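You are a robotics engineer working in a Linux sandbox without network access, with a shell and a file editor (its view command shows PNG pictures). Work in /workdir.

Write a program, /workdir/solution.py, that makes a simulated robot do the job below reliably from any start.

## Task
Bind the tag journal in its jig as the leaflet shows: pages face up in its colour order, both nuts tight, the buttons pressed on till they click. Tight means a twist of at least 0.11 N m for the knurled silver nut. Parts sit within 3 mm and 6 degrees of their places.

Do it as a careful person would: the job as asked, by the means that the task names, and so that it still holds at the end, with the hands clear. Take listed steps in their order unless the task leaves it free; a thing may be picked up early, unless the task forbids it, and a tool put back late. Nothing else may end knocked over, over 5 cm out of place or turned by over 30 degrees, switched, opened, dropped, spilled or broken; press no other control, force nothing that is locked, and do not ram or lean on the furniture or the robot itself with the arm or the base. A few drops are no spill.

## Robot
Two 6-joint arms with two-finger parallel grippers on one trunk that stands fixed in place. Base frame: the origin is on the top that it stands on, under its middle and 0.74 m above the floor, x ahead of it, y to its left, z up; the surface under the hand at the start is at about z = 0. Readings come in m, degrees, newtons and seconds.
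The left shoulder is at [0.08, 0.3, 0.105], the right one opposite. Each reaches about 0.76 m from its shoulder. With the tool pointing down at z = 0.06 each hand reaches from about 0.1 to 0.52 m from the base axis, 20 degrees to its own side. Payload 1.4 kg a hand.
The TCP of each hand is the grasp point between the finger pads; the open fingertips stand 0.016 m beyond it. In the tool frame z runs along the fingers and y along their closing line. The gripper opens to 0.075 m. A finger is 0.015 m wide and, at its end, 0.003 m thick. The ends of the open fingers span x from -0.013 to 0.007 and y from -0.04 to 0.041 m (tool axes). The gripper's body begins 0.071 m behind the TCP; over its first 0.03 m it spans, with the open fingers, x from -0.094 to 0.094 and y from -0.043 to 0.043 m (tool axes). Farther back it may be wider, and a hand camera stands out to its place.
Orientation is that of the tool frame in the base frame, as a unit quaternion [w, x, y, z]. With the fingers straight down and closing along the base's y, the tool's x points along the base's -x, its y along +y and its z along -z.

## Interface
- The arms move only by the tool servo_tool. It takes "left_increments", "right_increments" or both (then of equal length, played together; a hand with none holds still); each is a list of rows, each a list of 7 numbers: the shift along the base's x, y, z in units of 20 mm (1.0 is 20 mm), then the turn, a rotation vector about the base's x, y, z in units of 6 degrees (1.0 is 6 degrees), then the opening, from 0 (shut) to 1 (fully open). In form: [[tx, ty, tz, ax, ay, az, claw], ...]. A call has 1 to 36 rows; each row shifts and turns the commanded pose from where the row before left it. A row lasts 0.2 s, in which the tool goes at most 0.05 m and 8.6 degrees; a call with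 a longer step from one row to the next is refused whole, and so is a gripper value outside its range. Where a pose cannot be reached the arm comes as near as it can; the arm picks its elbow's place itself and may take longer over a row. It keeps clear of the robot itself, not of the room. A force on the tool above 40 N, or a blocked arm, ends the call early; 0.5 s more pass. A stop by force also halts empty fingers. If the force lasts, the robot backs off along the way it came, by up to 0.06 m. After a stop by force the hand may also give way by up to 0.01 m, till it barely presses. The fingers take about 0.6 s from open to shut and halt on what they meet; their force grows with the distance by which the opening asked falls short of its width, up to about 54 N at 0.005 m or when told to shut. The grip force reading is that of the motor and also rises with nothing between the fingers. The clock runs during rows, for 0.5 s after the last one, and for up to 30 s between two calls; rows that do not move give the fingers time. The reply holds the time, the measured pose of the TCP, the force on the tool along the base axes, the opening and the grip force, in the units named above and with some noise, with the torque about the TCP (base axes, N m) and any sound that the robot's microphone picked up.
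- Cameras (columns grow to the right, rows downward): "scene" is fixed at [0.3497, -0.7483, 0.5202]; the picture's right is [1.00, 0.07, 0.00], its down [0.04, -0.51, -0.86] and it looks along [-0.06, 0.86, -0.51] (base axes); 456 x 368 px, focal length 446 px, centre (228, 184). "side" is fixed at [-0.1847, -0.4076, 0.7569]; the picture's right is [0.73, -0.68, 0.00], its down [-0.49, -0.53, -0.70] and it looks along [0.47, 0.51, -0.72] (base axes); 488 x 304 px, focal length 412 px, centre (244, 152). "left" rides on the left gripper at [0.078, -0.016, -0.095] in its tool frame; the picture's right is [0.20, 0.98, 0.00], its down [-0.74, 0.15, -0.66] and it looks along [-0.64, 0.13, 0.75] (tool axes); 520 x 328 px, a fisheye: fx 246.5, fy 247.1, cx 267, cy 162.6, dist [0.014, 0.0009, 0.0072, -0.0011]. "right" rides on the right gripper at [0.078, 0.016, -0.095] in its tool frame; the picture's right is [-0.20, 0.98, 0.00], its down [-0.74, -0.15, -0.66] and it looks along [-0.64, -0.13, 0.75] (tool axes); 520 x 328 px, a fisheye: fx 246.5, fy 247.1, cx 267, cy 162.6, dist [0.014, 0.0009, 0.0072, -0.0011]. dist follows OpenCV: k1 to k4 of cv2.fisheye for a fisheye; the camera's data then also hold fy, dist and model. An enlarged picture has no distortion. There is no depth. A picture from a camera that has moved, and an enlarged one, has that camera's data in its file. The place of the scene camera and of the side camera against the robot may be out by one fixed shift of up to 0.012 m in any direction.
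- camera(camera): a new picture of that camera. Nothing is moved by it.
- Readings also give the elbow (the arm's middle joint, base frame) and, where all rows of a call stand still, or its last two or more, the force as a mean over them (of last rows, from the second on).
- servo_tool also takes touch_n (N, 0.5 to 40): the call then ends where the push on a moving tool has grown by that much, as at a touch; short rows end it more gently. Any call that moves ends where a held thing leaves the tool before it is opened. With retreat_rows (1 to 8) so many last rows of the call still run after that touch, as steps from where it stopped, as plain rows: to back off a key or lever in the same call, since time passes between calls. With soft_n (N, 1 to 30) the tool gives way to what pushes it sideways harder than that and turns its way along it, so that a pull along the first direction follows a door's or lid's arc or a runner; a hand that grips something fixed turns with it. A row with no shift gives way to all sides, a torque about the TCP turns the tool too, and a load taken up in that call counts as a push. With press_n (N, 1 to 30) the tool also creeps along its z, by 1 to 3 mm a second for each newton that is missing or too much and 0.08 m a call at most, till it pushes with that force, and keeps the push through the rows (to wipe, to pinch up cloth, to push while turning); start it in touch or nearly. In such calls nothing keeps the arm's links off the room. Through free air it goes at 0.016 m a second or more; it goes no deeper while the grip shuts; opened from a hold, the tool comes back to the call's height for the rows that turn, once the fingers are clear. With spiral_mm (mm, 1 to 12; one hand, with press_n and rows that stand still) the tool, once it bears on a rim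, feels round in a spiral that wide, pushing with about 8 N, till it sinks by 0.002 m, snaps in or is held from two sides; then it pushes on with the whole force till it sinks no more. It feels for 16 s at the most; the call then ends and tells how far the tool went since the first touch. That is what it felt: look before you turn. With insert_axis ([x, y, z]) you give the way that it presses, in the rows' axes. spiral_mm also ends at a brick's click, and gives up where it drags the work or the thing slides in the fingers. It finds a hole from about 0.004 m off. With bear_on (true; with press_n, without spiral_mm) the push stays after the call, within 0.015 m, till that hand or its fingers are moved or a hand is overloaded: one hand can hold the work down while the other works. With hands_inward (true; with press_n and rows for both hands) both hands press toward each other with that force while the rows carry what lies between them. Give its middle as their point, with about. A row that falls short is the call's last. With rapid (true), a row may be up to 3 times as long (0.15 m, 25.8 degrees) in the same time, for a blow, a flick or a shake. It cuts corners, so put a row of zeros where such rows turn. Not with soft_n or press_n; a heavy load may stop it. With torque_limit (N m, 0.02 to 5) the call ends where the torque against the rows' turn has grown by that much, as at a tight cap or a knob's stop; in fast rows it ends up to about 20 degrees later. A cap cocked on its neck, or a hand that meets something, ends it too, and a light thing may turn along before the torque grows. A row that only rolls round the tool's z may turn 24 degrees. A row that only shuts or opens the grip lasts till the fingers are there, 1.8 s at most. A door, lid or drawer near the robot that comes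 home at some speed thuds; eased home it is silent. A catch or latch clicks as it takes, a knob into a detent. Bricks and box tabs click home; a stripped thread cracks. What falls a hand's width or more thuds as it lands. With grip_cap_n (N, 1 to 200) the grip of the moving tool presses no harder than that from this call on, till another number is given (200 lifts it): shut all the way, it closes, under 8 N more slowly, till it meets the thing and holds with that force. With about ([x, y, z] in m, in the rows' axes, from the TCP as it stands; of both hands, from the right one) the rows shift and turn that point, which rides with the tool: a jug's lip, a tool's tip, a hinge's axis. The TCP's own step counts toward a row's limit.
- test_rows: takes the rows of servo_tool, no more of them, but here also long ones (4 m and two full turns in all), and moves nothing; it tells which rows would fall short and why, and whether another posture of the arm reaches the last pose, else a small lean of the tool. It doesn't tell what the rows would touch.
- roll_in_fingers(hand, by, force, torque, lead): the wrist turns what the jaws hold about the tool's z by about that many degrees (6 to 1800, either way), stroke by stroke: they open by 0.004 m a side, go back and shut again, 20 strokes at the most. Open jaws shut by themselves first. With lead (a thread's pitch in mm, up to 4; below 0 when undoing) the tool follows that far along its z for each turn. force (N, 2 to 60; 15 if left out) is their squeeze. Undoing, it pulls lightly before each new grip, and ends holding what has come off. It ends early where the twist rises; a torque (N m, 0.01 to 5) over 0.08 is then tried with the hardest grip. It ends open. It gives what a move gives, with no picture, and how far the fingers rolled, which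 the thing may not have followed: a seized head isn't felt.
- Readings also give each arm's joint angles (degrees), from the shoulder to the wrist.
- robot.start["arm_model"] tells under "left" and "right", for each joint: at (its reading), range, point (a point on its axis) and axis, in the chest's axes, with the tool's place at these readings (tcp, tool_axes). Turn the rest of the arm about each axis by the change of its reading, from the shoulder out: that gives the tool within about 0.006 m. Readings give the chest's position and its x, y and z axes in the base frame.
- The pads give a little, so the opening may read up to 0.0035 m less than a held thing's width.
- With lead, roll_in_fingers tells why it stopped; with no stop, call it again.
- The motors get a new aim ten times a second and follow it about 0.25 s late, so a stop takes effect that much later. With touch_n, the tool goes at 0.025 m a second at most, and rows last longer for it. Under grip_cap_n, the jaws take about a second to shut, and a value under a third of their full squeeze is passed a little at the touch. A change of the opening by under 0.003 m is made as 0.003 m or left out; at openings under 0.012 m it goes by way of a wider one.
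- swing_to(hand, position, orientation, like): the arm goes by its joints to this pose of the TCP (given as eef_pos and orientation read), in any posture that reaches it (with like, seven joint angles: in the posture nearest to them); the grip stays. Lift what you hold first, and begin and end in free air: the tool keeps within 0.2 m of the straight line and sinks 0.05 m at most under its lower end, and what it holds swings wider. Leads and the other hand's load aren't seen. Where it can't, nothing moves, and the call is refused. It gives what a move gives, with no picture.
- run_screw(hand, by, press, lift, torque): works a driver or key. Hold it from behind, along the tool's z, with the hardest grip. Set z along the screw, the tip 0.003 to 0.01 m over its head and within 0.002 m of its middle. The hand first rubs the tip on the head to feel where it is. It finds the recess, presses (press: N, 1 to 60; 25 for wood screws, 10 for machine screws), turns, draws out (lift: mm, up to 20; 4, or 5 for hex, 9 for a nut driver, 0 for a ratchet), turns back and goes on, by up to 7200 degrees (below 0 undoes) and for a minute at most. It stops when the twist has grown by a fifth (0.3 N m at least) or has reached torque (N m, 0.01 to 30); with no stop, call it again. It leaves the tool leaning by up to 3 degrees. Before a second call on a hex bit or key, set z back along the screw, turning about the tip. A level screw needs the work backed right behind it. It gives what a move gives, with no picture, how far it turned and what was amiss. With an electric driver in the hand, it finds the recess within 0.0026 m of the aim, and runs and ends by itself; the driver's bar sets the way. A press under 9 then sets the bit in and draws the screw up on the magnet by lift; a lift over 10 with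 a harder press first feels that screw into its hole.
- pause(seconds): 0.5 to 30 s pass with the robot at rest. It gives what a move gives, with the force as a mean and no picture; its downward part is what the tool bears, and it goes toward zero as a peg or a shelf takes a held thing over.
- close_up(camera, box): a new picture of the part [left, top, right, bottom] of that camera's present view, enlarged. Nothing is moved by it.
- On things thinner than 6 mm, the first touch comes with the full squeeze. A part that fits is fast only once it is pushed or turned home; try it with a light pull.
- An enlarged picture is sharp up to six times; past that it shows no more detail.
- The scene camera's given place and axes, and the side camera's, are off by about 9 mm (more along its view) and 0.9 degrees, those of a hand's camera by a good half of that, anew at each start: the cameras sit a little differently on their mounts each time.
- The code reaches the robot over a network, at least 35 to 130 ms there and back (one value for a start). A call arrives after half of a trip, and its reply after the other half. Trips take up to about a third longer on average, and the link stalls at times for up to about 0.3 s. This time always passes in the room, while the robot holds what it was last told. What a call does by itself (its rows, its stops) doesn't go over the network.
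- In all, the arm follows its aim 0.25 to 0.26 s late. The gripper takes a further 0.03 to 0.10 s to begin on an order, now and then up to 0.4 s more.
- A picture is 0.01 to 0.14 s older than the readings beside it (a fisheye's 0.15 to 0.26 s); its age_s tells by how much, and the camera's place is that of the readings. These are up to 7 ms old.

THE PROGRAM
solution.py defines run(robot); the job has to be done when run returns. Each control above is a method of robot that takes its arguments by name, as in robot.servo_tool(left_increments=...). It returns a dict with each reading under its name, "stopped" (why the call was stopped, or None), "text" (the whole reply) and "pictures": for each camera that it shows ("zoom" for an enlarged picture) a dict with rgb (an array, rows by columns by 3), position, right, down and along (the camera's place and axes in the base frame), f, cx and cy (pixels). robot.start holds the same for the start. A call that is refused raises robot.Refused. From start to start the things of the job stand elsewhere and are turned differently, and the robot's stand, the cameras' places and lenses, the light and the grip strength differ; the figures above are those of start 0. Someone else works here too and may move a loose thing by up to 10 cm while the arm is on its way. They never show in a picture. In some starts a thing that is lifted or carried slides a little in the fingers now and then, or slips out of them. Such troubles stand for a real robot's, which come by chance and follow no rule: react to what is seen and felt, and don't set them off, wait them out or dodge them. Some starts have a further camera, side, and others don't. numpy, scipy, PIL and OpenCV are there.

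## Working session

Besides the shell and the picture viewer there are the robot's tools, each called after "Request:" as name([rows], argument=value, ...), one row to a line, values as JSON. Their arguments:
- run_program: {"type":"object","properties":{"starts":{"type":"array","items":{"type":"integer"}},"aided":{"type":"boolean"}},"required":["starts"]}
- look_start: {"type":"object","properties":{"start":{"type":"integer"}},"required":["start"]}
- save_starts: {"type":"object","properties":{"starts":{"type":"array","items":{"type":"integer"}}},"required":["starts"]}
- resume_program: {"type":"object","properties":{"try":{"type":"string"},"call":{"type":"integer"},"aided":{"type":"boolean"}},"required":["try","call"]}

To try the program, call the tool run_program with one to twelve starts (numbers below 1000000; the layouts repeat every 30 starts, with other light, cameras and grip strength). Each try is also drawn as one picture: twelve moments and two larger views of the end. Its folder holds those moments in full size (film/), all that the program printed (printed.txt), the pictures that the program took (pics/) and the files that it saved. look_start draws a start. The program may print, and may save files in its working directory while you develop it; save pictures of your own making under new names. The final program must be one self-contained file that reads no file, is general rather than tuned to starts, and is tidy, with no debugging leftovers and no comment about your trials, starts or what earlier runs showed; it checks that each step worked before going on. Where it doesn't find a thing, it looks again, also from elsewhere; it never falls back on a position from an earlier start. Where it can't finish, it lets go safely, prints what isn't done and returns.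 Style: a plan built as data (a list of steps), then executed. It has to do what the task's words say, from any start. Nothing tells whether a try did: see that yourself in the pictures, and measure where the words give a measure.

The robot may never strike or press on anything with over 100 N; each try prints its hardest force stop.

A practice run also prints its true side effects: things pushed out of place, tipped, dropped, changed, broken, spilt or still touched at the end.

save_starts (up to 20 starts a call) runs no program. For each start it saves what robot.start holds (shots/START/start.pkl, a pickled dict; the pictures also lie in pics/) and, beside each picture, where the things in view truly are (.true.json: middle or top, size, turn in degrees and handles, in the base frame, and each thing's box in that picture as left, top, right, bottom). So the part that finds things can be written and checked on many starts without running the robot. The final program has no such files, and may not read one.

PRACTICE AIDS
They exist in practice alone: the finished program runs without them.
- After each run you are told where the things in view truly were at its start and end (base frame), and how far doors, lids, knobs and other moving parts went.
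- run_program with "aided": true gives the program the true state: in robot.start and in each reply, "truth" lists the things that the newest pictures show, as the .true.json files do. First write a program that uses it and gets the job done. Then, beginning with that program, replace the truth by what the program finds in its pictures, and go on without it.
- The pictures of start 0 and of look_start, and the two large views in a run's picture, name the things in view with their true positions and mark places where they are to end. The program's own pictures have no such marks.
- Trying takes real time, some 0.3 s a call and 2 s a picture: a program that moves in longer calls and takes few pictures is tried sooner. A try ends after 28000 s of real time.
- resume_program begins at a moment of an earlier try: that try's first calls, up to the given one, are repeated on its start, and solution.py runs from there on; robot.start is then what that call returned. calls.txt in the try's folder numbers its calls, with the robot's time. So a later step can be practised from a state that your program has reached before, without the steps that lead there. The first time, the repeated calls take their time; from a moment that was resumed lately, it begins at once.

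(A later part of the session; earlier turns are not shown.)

View /workdir/pics/m.png

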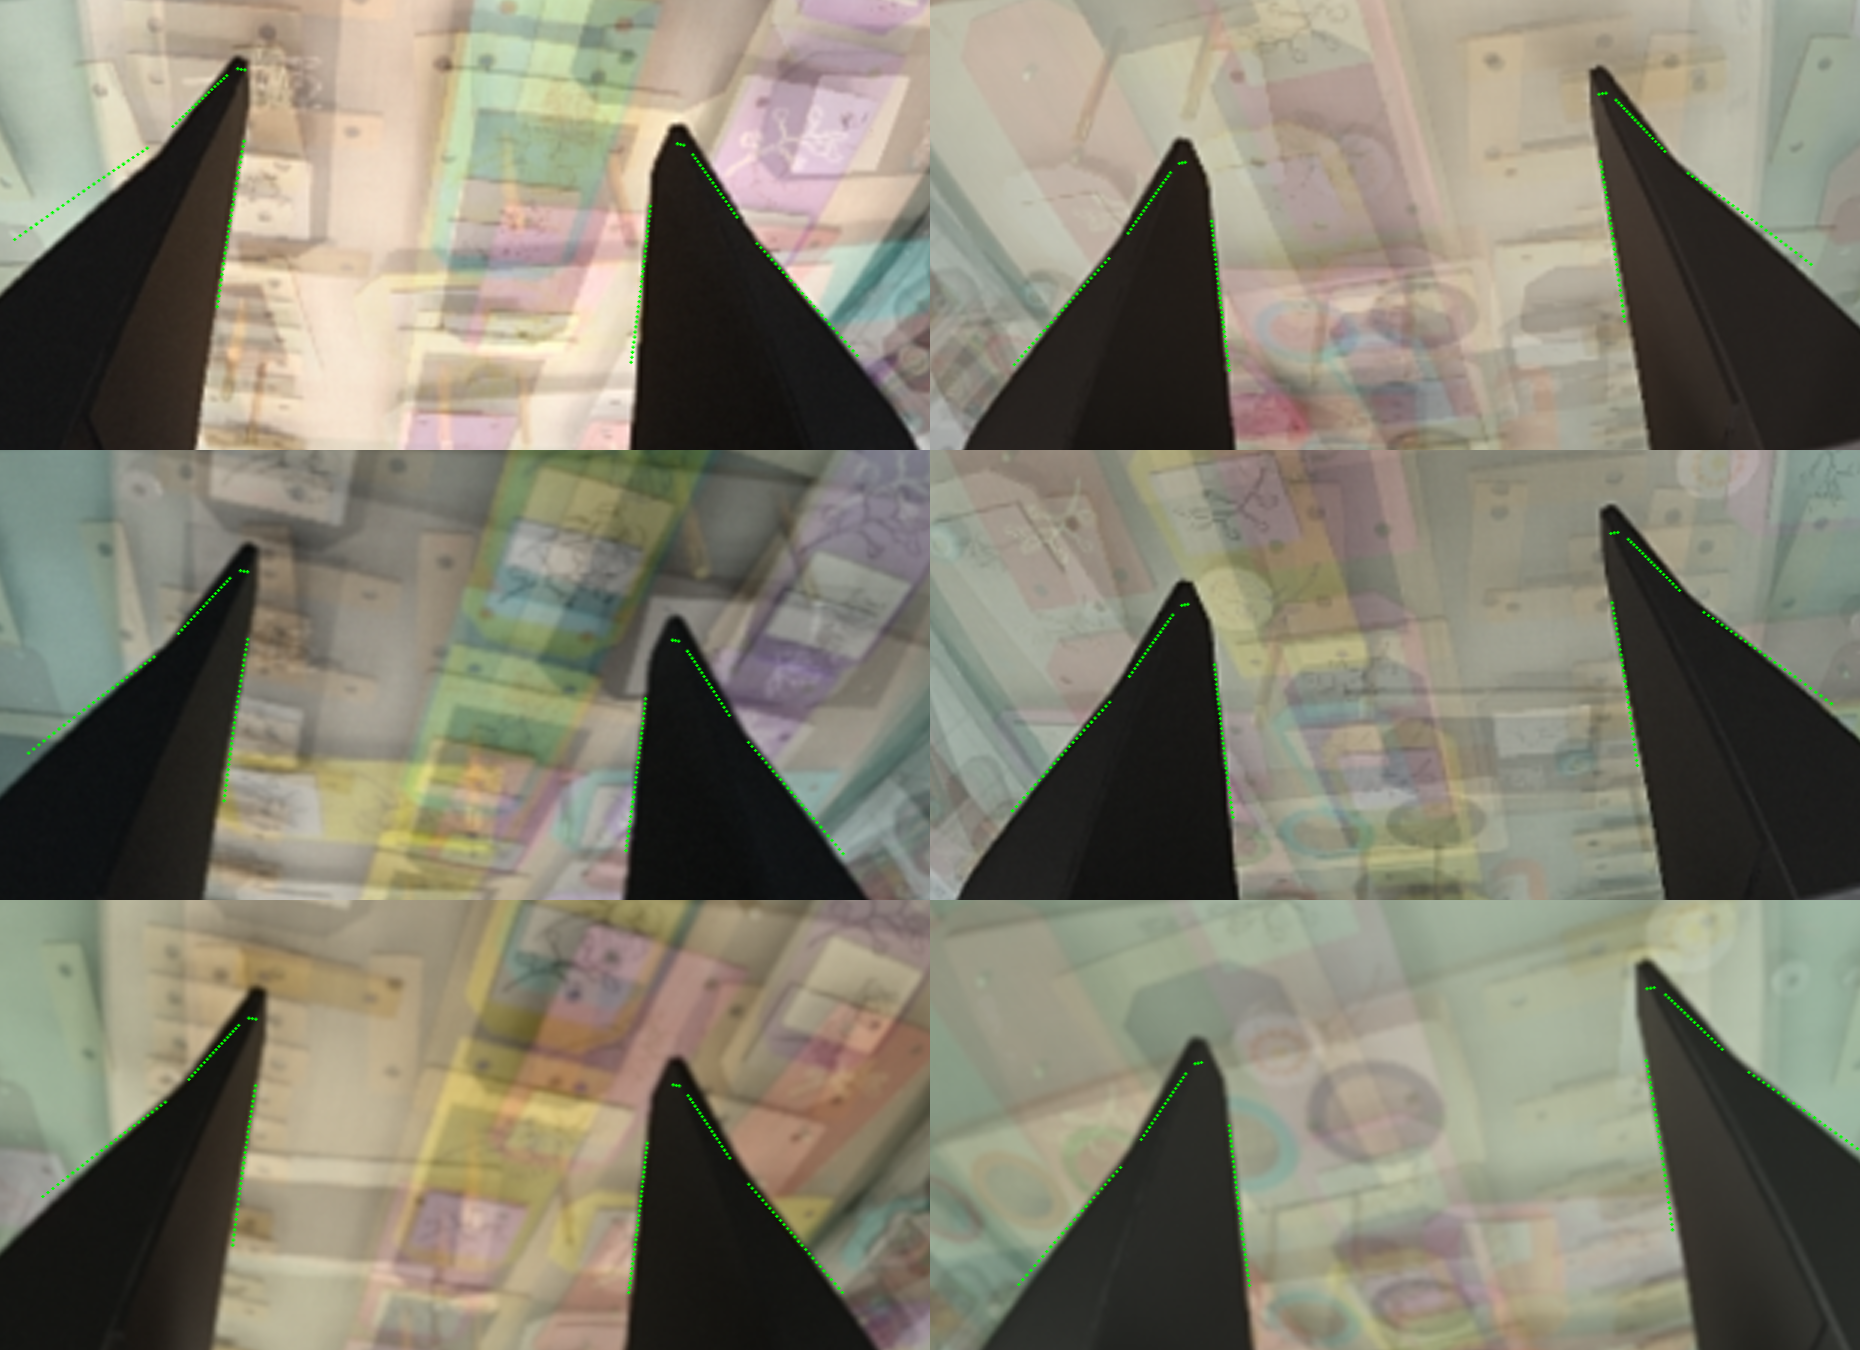

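```bash
cd /workdir && ls -la . src runs && cat src/a_core.py
```

```text
.:
total 428
drwxr-xr-x  7 agent agent   4096 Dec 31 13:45 .
drwxr-xr-x 22 root  root    4096 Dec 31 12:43 ..
-rw-r--r--  1 agent agent   1209 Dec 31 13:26 dev.py
-rw-r--r--  1 agent agent   5808 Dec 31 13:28 off1.py
-rw-r--r--  1 agent agent   1863 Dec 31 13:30 off2.py
-rw-r--r--  1 agent agent    433 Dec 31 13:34 off3.py
-rw-r--r--  1 agent agent   2253 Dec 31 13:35 off4.py
-rw-r--r--  1 agent agent   1331 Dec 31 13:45 off5.py
drwxr-xr-x  2 agent agent   4096 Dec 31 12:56 pics
drwxr-xr-x 21 agent agent   4096 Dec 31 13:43 runs
drwxr-xr-x 32 agent agent   4096 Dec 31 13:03 shots
-rw-r--r--  1 agent agent  10124 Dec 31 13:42 solution.py
drwxr-xr-x  2 agent agent   4096 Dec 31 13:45 src
drwxr-xr-x  3 agent agent   4096 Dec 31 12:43 start0
-rw-r--r--  1 agent agent    691 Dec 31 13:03 tools_truth.py
-rw-r--r--  1 agent agent 358561 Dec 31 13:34 views.pkl

runs:
total 84
drwxr-xr-x 21 agent agent 4096 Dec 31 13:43 .
drwxr-xr-x  7 agent agent 4096 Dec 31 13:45 ..
drwxr-xr-x  3 agent agent 4096 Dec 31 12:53 002_start1
drwxr-xr-x  4 agent agent 4096 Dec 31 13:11 004_start1
drwxr-xr-x  4 agent agent 4096 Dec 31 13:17 005_start0
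drwxr-xr-x  4 agent agent 4096 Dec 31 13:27 006_start0
drwxr-xr-x  4 agent agent 4096 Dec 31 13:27 006_start2
drwxr-xr-x  4 agent agent 4096 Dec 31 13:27 006_start3
drwxr-xr-x  4 agent agent 4096 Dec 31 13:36 007_start16
drwxr-xr-x  4 agent agent 4096 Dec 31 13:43 008_start0
drwxr-xr-x  4 agent agent 4096 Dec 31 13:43 008_start1
drwxr-xr-x  4 agent agent 4096 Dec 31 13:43 008_start16
drwxr-xr-x  4 agent agent 4096 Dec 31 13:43 008_start17
drwxr-xr-x  4 agent agent 4096 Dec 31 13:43 008_start2
drwxr-xr-x  4 agent agent 4096 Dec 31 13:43 008_start21
drwxr-xr-x  4 agent agent 4096 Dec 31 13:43 008_start28
drwxr-xr-x  4 agent agent 4096 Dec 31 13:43 008_start3
drwxr-xr-x  4 agent agent 4096 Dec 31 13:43 008_start4
drwxr-xr-x  4 agent agent 4096 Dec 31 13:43 008_start5
drwxr-xr-x  4 agent agent 4096 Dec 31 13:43 008_start7
drwxr-xr-x  4 agent agent 4096 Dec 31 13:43 008_start9

src:
total 56
drwxr-xr-x 2 agent agent  4096 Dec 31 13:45 .
drwxr-xr-x 7 agent agent  4096 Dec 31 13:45 ..
-rw-r--r-- 1 agent agent  6843 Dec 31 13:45 a_core.py
-rw-r--r-- 1 agent agent  6863 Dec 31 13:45 b_shapes.py
-rw-r--r-- 1 agent agent 10695 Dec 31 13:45 c_vision.py
-rw-r--r-- 1 agent agent  1337 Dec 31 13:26 dev_rec.py
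-rw-r--r-- 1 agent agent  1267 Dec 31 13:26 exp1.py
-rw-r--r-- 1 agent agent   637 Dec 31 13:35 exp2.py
-rw-r--r-- 1 agent agent  1075 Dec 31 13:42 exp3.py
-rw-r--r-- 1 agent agent  1139 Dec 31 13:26 exp_arm.py
import itertools
from collections import namedtuple
from functools import cached_property

import cv2
import numpy as np
from scipy import fft, ndimage
from scipy.spatial import ConvexHull
from scipy.spatial.transform import Rotation

MM = 0.001
DEG = np.pi / 180
EX, EY, EZ = np.eye(3)


class Trouble(Exception):
    """A step did not work out."""


# ---------------------------------------------------------------- poses (4 x 4 matrices)

def unit(v):
    return v / np.linalg.norm(v, axis=-1, keepdims=True)


def turn(vector):
    return cv2.Rodrigues(np.asarray(vector, float))[0]


def turn_vector(rotation):
    return Rotation.from_matrix(rotation).as_rotvec()


def pose(position=(0, 0, 0), rotation=np.eye(3)):
    T = np.eye(4)
    T[:3, :3], T[:3, 3] = rotation, position
    return T


def flat_pose(x, y, z, yaw):
    return pose((x, y, z), turn(EZ * yaw))


def inverse(T):
    return pose(-T[:3, :3].T @ T[:3, 3], T[:3, :3].T)


def apply(T, points):
    return np.asarray(points) @ T[:3, :3].T + T[:3, 3]


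def shifted(T, shift):
    return pose(T[:3, 3] + shift, T[:3, :3])


def nudged(T, step):
    """T, shifted by step[:3] and turned about its own origin by step[3:] (outer axes)."""
    return pose(T[:3, 3] + step[:3], turn(step[3:]) @ T[:3, :3])


def between(A, B):
    """The step with which nudged() takes A to B."""
    return np.r_[B[:3, 3] - A[:3, 3], turn_vector(B[:3, :3] @ A[:3, :3].T)]


def yaw_of(T):
    return np.arctan2(T[1, 0], T[0, 0])


def wrapped(angle):
    return (angle + np.pi) % (2 * np.pi) - np.pi


def hand_down(heading, lean=0.0, side_lean=0.0):
    """Tool axes with the fingers down, the camera's side towards heading, the wrist leant that way."""
    return turn(EZ * heading) @ turn(EX * side_lean) @ turn(EY * lean) @ np.diag([1.0, -1.0, -1.0])


# ---------------------------------------------------------------- pictures

class Picture:
    """One picture with its lens. Points are given in the camera's own frame."""

    def __init__(self, data):
        self.rgb = np.asarray(data["rgb"])
        self.size = np.array(self.rgb.shape[1::-1])
        self.focal = np.array([data["f"], data.get("fy", data["f"])], float)
        self.centre = np.array([data["cx"], data["cy"]], float) - 0.5
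        self.dist = np.asarray(data["dist"], float) if data.get("model") == "fisheye" else None
        axes = np.column_stack([data["right"], data["down"], data["along"]])
        self.read = pose(data["position"], Rotation.from_matrix(axes).as_matrix())

    @cached_property
    def toned(self):
        return toned(self.rgb)

    @cached_property
    def field(self):
        return edge_field(self.toned)

    def _bent(self, angle):
        return angle * np.polyval(np.r_[self.dist[::-1], 1.0], angle ** 2)

    def project(self, points):
        xy, z = points[..., :2], points[..., 2:]
        if self.dist is None:
            return xy / np.maximum(z, 1e-4) * self.focal + self.centre
        radius = np.maximum(np.linalg.norm(xy, axis=-1, keepdims=True), 1e-9)
        return xy / radius * self._bent(np.minimum(np.arctan2(radius, z), 1.9)) * self.focal + self.centre

    def rays(self, pixels):
        xy = (np.asarray(pixels, float) - self.centre) / self.focal
        if self.dist is None:
            return unit(np.concatenate([xy, np.ones_like(xy[..., :1])], -1))
        bent = np.maximum(np.linalg.norm(xy, axis=-1, keepdims=True), 1e-9)
        table = np.linspace(0, 1.9, 400)
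        angle = np.interp(bent, self._bent(table), table)
        return np.concatenate([xy / bent * np.sin(angle), np.cos(angle)], -1)

    def shows(self, pixels, margin=2):
        inside = np.all((pixels >= margin) & (pixels <= self.size - 1 - margin), axis=-1)
        if self.dist is not None:
            inside &= np.linalg.norm((pixels - self.centre) / self.focal, axis=-1) < 1.05
        return inside


# ---------------------------------------------------------------- one arm's links

class Chain:
    """Forward and inverse kinematics, from the robot's own arm model."""

    def __init__(self, model, chest):
        self.used = [i for i, axis in enumerate(model["axis"]) if np.any(axis)]
        self.at = np.array(model["at"])[self.used] * DEG
        self.limits = np.array(model["range"])[self.used] * DEG
        self.points = np.array(model["point"])[self.used] + chest
        self.axes = unit(np.array(model["axis"], float)[self.used])
        axes = Rotation.from_matrix(np.array(model["tool_axes"]).T).as_matrix()
        self.tool = pose(np.array(model["tcp"]) + chest, axes)

    def forward(self, joints):
        """The tool's pose, and its step (as in nudged) for each joint's turn."""
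        T, axes, points = np.eye(4), [], []
        for angle, axis, point in zip(joints - self.at, self.axes, self.points):
            axes.append(T[:3, :3] @ axis)
            points.append(apply(T, point))
            rotation = turn(axis * angle)
            T = T @ pose(point - rotation @ point, rotation)
        T = T @ self.tool
        return T, np.hstack([np.cross(axes, T[:3, 3] - np.array(points)), axes]).T

    def joints_for(self, T):
        """Joint angles, elbow up, that bring the tool to T, or None beyond the arm's length."""
        base, shoulder, elbow, wrist, knuckle, spindle = self.points
        hub = spindle + self.axes[5] * ((knuckle - spindle) @ self.axes[5])
        move = T @ inverse(self.tool)
        side = self.axes[1]
        ahead = np.cross(side, EZ)

        def angle(axis, a, b):
            return np.arctan2(axis @ np.cross(a, b), a @ b - (a @ axis) * (b @ axis))

        q0 = angle(self.axes[0], ahead, apply(move, hub) - base)
        back = turn(-self.axes[0] * q0)
        goal, rotation = base + back @ (apply(move, hub) - base), back @ move[:3, :3]
        spin = rotation @ self.axes[5]
        pitch = angle(side, self.axes[5], spin)
        pitched = turn(side * pitch)
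        q4 = angle(self.axes[4], self.axes[5], pitched.T @ spin)
        q5 = angle(self.axes[5], side, turn(-self.axes[4] * q4) @ pitched.T @ rotation @ side)
        span = goal - pitched @ (hub - wrist) - shoulder
        upper, fore = elbow - shoulder, wrist - elbow
        a, b = np.linalg.norm(upper), np.linalg.norm(fore)
        cosine = (span @ span - a * a - b * b) / (2 * a * b)
        if abs(cosine) > 1:
            return None
        q2 = np.arccos(cosine) - angle(side, upper, fore)
        q1 = angle(side, upper + turn(side * q2) @ fore, span)
        return self.at + np.array([q0, q1, q2, pitch - q1 - q2, q4, q5])

    def slack(self, T):
        """How far the joint nearest to its end is from it at the pose T (below 0: out of reach)."""
        joints = self.joints_for(T)
        if joints is None:
            return -1.0
        return min((joints - self.limits[:, 0]).min(), (self.limits[:, 1] - joints).min())
```

```bash
cd /workdir && cat src/b_shapes.py src/c_vision.py
```

```text
# ---------------------------------------------------------------- shapes of the kit's parts

def box_outline(back, front, half_width):
    return [(front, -half_width), (front, half_width), (back, half_width), (back, -half_width)]


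def ring(x, y, radius, count=24):
    angles = np.arange(count) * 2 * np.pi / count
    return np.c_[x + radius * np.cos(angles), y + radius * np.sin(angles)]


def line_edges(a, b, drop=0.0, sure=True, spacing=2.5):
    """Edge samples from a to b (mm). A row: point, direction, height of the wall below, surely seen."""
    a, b = np.array(a, float), np.array(b, float)
    length = np.linalg.norm(b - a)
    end = min(1.5 / length, 0.25)
    parts = np.linspace(end, 1 - end, max(3, int(length / spacing)))
    return np.array([[*(a + (b - a) * t) * MM, *unit(b - a), drop * MM, sure] for t in parts])


def ring_edges(x, y, z, radius, drop=0.0, sure=True, sense=1):
    return np.array([[u * MM, v * MM, z * MM, sense * (y - v) / radius, sense * (u - x) / radius, 0, drop * MM, sure]
                     for u, v in ring(x, y, radius, int(10 + 3 * radius))])


class Shape:
    """Convex solids and the edges that they show. Built in mm, used in m."""

    def __init__(self, symmetry):
        self.symmetry = symmetry
        self.samples = np.zeros((0, 8))
        self.corners = np.zeros((0, 3))
        self.hulls, self.rods = [], []

    def edged(self, samples):
        self.samples = np.vstack([self.samples, samples])
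        return self

    def solid(self, corners):
        corners = np.array(corners, float) * MM
        self.corners = np.vstack([self.corners, corners])
        self.hulls.append(np.unique(ConvexHull(corners).equations.round(7), axis=0))
        return self

    def slab(self, outline, low, high, foot=True):
        for a, b in zip(outline, outline[1:] + outline[:1]):
            self.edged(line_edges((*a, high), (*b, high), high - low))
            if foot:
                self.edged(line_edges((*a, low), (*b, low), low - high, sure=False, spacing=5))
        return self.solid([(x, y, z) for x, y in outline for z in (low, high)])

    def rod(self, x, y, radius, low, high, sure=True):
        self.rods.append((x, y, radius, low, high, sure))
        return self.solid([(u, v, z) for u, v in ring(x, y, radius, 16) for z in (low, high)])

    def pierced(self, thickness):
        for y in (-POST_Y, POST_Y):
            self.edged(ring_edges(0, y, thickness, HOLE_RADIUS, thickness, sense=-1))
        return self

    @property
    def middle(self):
        return (self.corners.min(0) + self.corners.max(0)) / 2

    def edges(self, eye):
        """The samples that can be seen from the eye, with the outlines of round solids."""
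        samples = [self.samples]
        for x, y, radius, low, high, sure in self.rods:
            aside = unit(np.cross(EZ, eye / MM - (x, y, 0)) + 1e-9)[:2] * radius
            samples.append(line_edges((*((x, y) + aside), low), (*((x, y) + aside), high), 0, sure, 1.5))
            samples.append(line_edges((*((x, y) - aside), high), (*((x, y) - aside), low), 0, sure, 1.5))
        samples = np.vstack(samples)
        return samples[~self.hides(samples[:, :3], eye, -0.15 * MM)]

    def hides(self, points, eye, margin):
        """Which points have one of the solids, grown by the margin, between them and the eye."""
        hidden = np.zeros(len(points), bool)
        for planes in self.hulls:
            outside = points @ planes[:, :3].T + planes[:, 3] - margin
            rate = (eye - points) @ planes[:, :3].T + 1e-12
            crossing = -outside / rate
            enters = np.where(rate < 0, crossing, 0).max(1)
            hidden |= np.maximum(enters, 0) < np.where(rate > 0, crossing, 1).min(1).clip(max=1)
        return hidden


# Flat parts have their origin under the middle between the holes, with x away from the tag's tip.
POST_Y, POST_RADIUS, POST_HEIGHT, HOLE_RADIUS = 18, 2.45, 52, 2.9
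STUD_X = {"teal button": -55, "cream button": -90}
TAG = [(9, -28), (9, 28), (-104, 28), (-116, 16), (-116, -16), (-104, -28)]
STRIP = box_outline(-8, 8, 28)


def tag_shape(thickness):
    return Shape(1).slab(TAG, 0, thickness).pierced(thickness)


def cover_shape():
    shape = tag_shape(4)
    for x in STUD_X.values():
        shape.rod(x, 0, 2, 4, 9)
    return shape


def jig_shape(stack=0.0):
    """The jig, with its origin on the back cover, and a pile of that height (mm) on it."""
    shape = Shape(1).slab(box_outline(-130, 23, 42), -5, -1)
    for y in (-POST_Y, POST_Y):
        shape.rod(0, y, POST_RADIUS, stack + 1, POST_HEIGHT - 1)
    if stack:
        return shape.solid([(x * 1.02 + 1, y * 1.04, z) for x, y in TAG for z in (0, stack)])
    return shape.slab(TAG, -1, 0, foot=False)


def nut_shape():
    shape = Shape(0).rod(0, 0, 7.9, 0, 10, sure=False).edged(ring_edges(0, 0, 10, 7.9))
    shape.edged(ring_edges(0, 0, 11, 7, sure=False)).edged(ring_edges(0, 0, 0, 7.9, sure=False))
    shape.solid([(x, y, z) for radius, z in ((7.9, 9), (7.9, 10), (7, 11)) for x, y in ring(0, 0, radius, 16)])
    return shape.edged(ring_edges(0, 0, 11, 2.7, sense=-1)).edged(ring_edges(0, 0, 0, 2.7))


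def button_shape(radius):
    shape = Shape(0).rod(0, 0, radius, 0, 10, sure=False).edged(ring_edges(0, 0, 0, radius, sure=False))
    return shape.edged(ring_edges(0, 0, 9.7, radius - 0.2)).edged(ring_edges(0, 0, 10, 0.2 * radius))


def fingers_shape(opening):
    """Both fingers in the tool frame; the samples are their outline as the hand's camera sees it."""
    shape = Shape(1)
    for sense in (-1, 1):
        def at(x, out, z):
            return x, sense * (opening / MM / 2 + out), z
        knee = [at(7, 0, -4), at(7, 8, -4), at(-22.5, 0, -4), at(-22.5, 3, -4)]
        shape.solid(knee + [at(x, out, 16) for x in (7, -4.5) for out in (0, 2.5)])
        shape.solid(knee + [at(7, 0, -75), at(7, 48, -75), at(-86, 0, -75), at(-86, 20, -75)])
        for a, b in ((at(7, 8, -3), at(7, 2.7, 15)), (at(7, 2.5, 16), at(7, 0, 16)),
                     (at(-5.5, 0, 15), at(-27, 0, -9)), (at(7, 22, -30), at(7, 9, -6))):
            shape.edged(line_edges(*((a, b) if sense > 0 else (b, a)), spacing=1))
    return shape.solid([(x, y, z) for x in (-94, 12) for y in (-60, 60) for z in (-71, -140)])


Kind = namedtuple("Kind", "shape height width")
PAGE = Kind(tag_shape(3).slab(box_outline(-103.5, -65.5, 21), 3, 5.5, foot=False), 3 * MM, 56 * MM)
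COVER = Kind(cover_shape(), 4 * MM, 56 * MM)
SPACER = Kind(Shape(2).slab(STRIP, 0, 3).pierced(3), 3 * MM, 56 * MM)
BAR = Kind(Shape(2).slab(STRIP, 0, 4).pierced(4), 4 * MM, 56 * MM)
NUT = Kind(nut_shape(), 11 * MM, 16 * MM)
SMALL_BUTTON = Kind(button_shape(9), 10 * MM, 18 * MM)
LARGE_BUTTON = Kind(button_shape(15), 10 * MM, 30 * MM)
JIG = Kind(jig_shape(), 0.0, 84 * MM)

TABLE_TOP, BOARD_TOP, JIG_TOP, STAND_TOP = 0.0, 9 * MM, 14 * MM, 17 * MM


# ---------------------------------------------------------------- fitting shapes to pictures

def sampled(image, pixels):
    """The image's values at any array of pixel positions."""
    flat = np.clip(pixels, -9, 9999).astype(np.float32).reshape(-1, pixels.shape[-2], 2)
    return cv2.remap(image, flat, None, cv2.INTER_LINEAR).reshape(pixels.shape[:-1] + image.shape[2:])


def toned(rgb):
    """A smoothed picture in which dark edges count about as much as bright ones."""
    return cv2.GaussianBlur(20 * np.sqrt(rgb.astype(np.float32) + 15), (0, 0), 0.8)


def edge_field(image, faint=5.0):
    """For each pixel the edge's strength (0 to 1) as a vector of twice its angle."""
    gx, gy = cv2.Sobel(image, -1, 1, 0, scale=1 / 8), cv2.Sobel(image, -1, 0, 1, scale=1 / 8)
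    xx, yy, xy = (gx * gx).sum(2), (gy * gy).sum(2), (gx * gy).sum(2)
    return np.dstack([xx - yy, 2 * xy]) / (xx + yy + faint ** 2)[..., None]


def doubled(normals):
    return np.stack([normals[..., 0] ** 2 - normals[..., 1] ** 2, 2 * normals[..., 0] * normals[..., 1]], -1)


def spread(shift, angle):
    """A pose's covariance from its standard deviations (one or three each)."""
    return np.diag(np.r_[np.broadcast_to(shift, 3), np.broadcast_to(angle, 3)] ** 2)


def carried(offset):
    """Turns a pose's step into the step of a frame fixed to it at that offset (outer axes)."""
    matrix = np.eye(6)
    matrix[:3, 3:] = np.cross(offset, np.eye(3))
    return matrix


def rotated(rotation):
    return np.kron(np.eye(2), rotation)


Sighting = namedtuple("Sighting", "pose information pull quality share")


class View:
    """A picture with the place of its camera and the solids that may stand in the way."""

    def __init__(self, picture, camera, blockers):
        self.picture, self.camera, self.blockers = picture, camera, blockers
        self.eye = camera[:3, 3]

    def project(self, points):
        return self.picture.project(apply(inverse(self.camera), points))

    def sees(self, points):
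        clear = self.picture.shows(self.project(points), 3)
        for shape, T in self.blockers:
            clear &= ~shape.hides(apply(inverse(T), points), apply(inverse(T), self.eye), 0.7 * MM)
        return clear

    def colour(self, points):
        points = points[self.sees(points)]
        return np.median(sampled(self.picture.rgb, self.project(points)), axis=0) if len(points) > 3 else None

    def _trace(self, samples, T):
        """Pixels and normals of the samples, and how the pixels move with a step of the pose."""
        points = apply(T, samples[:, :3])
        pixels = self.project(points)
        slope = np.stack([self.project(points + axis * 1e-5) - pixels for axis in np.eye(3)], -1) / 1e-5
        along = unit(np.einsum("nij,nj->ni", slope, samples[:, 3:6] @ T[:3, :3].T) + 1e-9)
        motion = np.concatenate([slope, np.cross((points - T[:3, 3])[:, None], slope)], -1)
        return pixels, np.c_[-along[:, 1], along[:, 0]], motion

    def _visible(self, shape, T):
        samples = shape.edges(apply(inverse(T), self.eye))
        clear = self.sees(apply(T, samples[:, :3]))
        return samples[clear], samples[clear, 7].sum() / max(samples[:, 7].sum(), 1)

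    def _search(self, samples, T, covariance):
        """The best pose on a grid along the three ways in which the doubt moves the edges most."""
        samples = samples[::1 + len(samples) // 130]
        pixels, normals, motion = self._trace(samples, T)
        root = np.linalg.cholesky(covariance + 1e-14 * np.eye(6))
        across = np.einsum("ni,nij->nj", normals, motion) @ root
        _, sizes, ways = np.linalg.svd(across / np.sqrt(len(across)), full_matrices=False)
        pitch = max(1.0, sizes[0] / 10, np.prod(sizes[:2]) ** (1 / 2) / 8, np.prod(sizes[:3]) ** (1 / 3) / 3.2)
        counts = (3 * sizes[:3] / pitch).astype(int)
        grid = np.array(list(itertools.product(*[range(-n, n + 1) for n in counts]))) * pitch / sizes[:3]
        grid = grid[np.linalg.norm(grid, axis=1) < 3.3]
        shifts = np.einsum("nij,kj->kni", motion, grid @ ways[:3] @ root.T)
        if not samples[:, 3:5].round(3).any(0).all() or len(np.unique(samples[:, 3].round(3))) > len(samples) / 4:
            shifts = shifts.mean(1, keepdims=True) + normals * np.einsum(
                "kni,ni->kn", shifts - shifts.mean(1, keepdims=True), normals)[..., None]
        field = cv2.GaussianBlur(self.picture.field, (0, 0), pitch)
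        weights = doubled(normals) * (0.4 + 0.6 * samples[:, 7:])
        scores = (sampled(field, pixels + shifts) * weights).sum((1, 2)) * (1 - 0.015 * (grid ** 2).sum(1))
        return nudged(T, grid[scores.argmax()] @ ways[:3] @ root.T), min(8.0, max(1.5 * pitch, 1.5 * sizes[3], 2.0))

    def _nearest_edges(self, pixels, normals, reach):
        """Offset, strength (0 to 1) and sign of the likeliest edge along each normal."""
        offsets = np.arange(-int(2.5 * reach + 2), int(2.5 * reach + 2) + 0.1, 0.5)
        line = pixels[:, None] + normals[:, None] * offsets[:, None]
        along = np.c_[normals[:, 1], -normals[:, 0]][:, None]
        profile = sum(sampled(self.picture.toned, line + along * k) for k in (-1.2, 0, 1.2)) / 3
        change = profile[:, 2:] - profile[:, :-2]
        size = np.linalg.norm(change, axis=2)
        before, here, after, offsets = size[:, :-2], size[:, 1:-1], size[:, 2:], offsets[2:-2]
        faint = np.maximum(4.0, 0.3 * size.max(1, keepdims=True))
        strength = ((here >= before) & (here > after)) * here ** 2 / (here ** 2 + faint ** 2)
        best = np.arange(len(pixels)), (strength * np.exp(-0.5 * (offsets / reach) ** 2)).argmax(1)
        fine = 0.25 * (before - after)[best] / np.minimum((before - 2 * here + after)[best], -1e-6)
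        return offsets[best[1]] + np.clip(fine, -0.5, 0.5), strength[best], np.tanh(change[:, 1:-1][best].sum(1) / 30)

    def fit(self, shape, start, covariance):
        """Lays the shape's edges on the picture's, near the start pose. None if too little is in view."""
        samples, share = self._visible(shape, start)
        if samples[:, 7].sum() < 12:
            return None
        T, reach = self._search(samples, start, covariance)
        prior = np.linalg.inv(covariance + 1e-14 * np.eye(6))
        for stage in (0, 0, 1, 1, 2, 2, 3, 3, 3):
            if stage != 2:
                samples, share = self._visible(shape, T)
            if samples[:, 7].sum() < 12:
                return None
            pixels, normals, motion = self._trace(samples, T)
            scale = np.median(np.linalg.norm(motion[:, :, :3], axis=(1, 2))) * MM / np.sqrt(2)
            close = max(0.9, 0.25 * scale)
            width = close * max(reach / close, 1) ** (1 - stage / 3)
            offsets, strength, sign = self._nearest_edges(pixels, normals, width)
            slopes = np.einsum("ni,nij->nj", normals, motion)
            facing = (np.cross(samples[:, 3:6], EZ) * (apply(inverse(T), self.eye) - samples[:, :3])).sum(1) > 0
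            wall = np.abs(slopes[:, :3] @ T[:3, 2] * samples[:, 6]) * facing
            blur = np.hypot(0.7 * width, 0.6 * wall * (wall < 4))
            weights = strength * (0.3 + 0.7 * samples[:, 7]) / (1 + (offsets / blur) ** 2) ** 2 / (1.5 * blur) ** 2
            system = np.c_[slopes, sign, np.ones(len(sign))]
            normal = system.T @ (system * weights[:, None]) + np.diag([0] * 6 + [0.3 ** -2, (0.15 * close) ** -2])
            biases = np.c_[np.eye(6), -normal[:6, 6:] @ np.linalg.inv(normal[6:, 6:])]
            information, pull = biases @ normal[:, :6], biases @ system.T @ (weights * offsets)
            boost = (width / close) ** 2
            step = np.linalg.solve(boost * information + prior, boost * pull - prior @ between(start, T))
            T = nudged(T, step)
        matched = (np.abs(offsets) < 1.7 * blur) * np.minimum(strength / 0.5, 1)
        return Sighting(T, information, pull - information @ step, np.average(matched, weights=samples[:, 7]), share)

    def from_above(self, height, half=0.32):
        """The edge field of the picture as it falls on a level plane, in 2 mm cells, and their corner."""
        corner = self.eye[:2] + 0.08 * unit(self.camera[:2, 2]) - half
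        steps = (np.arange(int(2 * half / MM)) - 0.5) * MM
        points = np.dstack(np.meshgrid(corner[0] + steps, corner[1] + steps, [height]))
        field = edge_field(sampled(self.picture.toned, self.project(points)))
        coarse = points[2::4, 2::4]
        clear = self.sees(coarse.reshape(-1, 3)).reshape(coarse.shape[:2]).astype(np.float32)
        field = cv2.resize(field, None, fx=0.5, fy=0.5, interpolation=cv2.INTER_AREA)
        return field * cv2.erode(cv2.resize(clear, field.shape[:2]), np.ones((3, 3)))[..., None], corner

    def flat_candidates(self, kind, level):
        """Level poses at which the picture has edges like those of the kind's top, the best first."""
        field, corner = self.from_above(level + kind.height)
        spectrum = fft.fft2(cv2.GaussianBlur(field, (0, 0), 0.9).view(np.complex64)[..., 0])
        samples = kind.shape.samples[kind.shape.samples[:, 7] > 0]
        middle = kind.shape.middle * (1, 1, 0)
        best, yaws = np.zeros(spectrum.shape), np.zeros(spectrum.shape)
        for yaw in np.arange(0, 360 / kind.shape.symmetry, 5 * kind.shape.symmetry) * DEG:
            rotation = turn(EZ * yaw)
            cells = np.round((samples[:, :3] - middle) @ rotation.T / (2 * MM)).astype(int)
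            stencil = np.zeros(spectrum.shape, np.complex64)
            np.add.at(stencil, (cells[:, 1], cells[:, 0]), -doubled(samples[:, 3:6] @ rotation.T) @ (1, 1j))
            score = fft.ifft2(spectrum * fft.fft2(stencil).conj()).real / len(samples)
            yaws[score > best], best = yaw, np.maximum(best, score)
        return [flat_pose(*(corner + 2 * MM * np.array([column, row])), level, yaws[row, column]) @ pose(-middle)
                for row, column in peaks(best, 9, 0.14)[:12]]

    def small_candidates(self, height):
        """Places with edges in all directions within a small patch, the most marked first."""
        field, corner = self.from_above(height)
        strength = np.linalg.norm(field, axis=2)
        mixed = (cv2.GaussianBlur(strength ** 2, (0, 0), 3)
                 - np.linalg.norm(cv2.GaussianBlur(field * strength[..., None], (0, 0), 3), axis=2))
        return [(mixed[row, column], np.r_[corner + 2 * MM * np.array([column, row]), height])
                for row, column in peaks(mixed, 11, 0.07)]


def peaks(scores, apart, least):
    found = np.argwhere((scores == ndimage.maximum_filter(scores, apart)) & (scores > least))
    return sorted(map(tuple, found), key=lambda cell: -scores[cell])
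```

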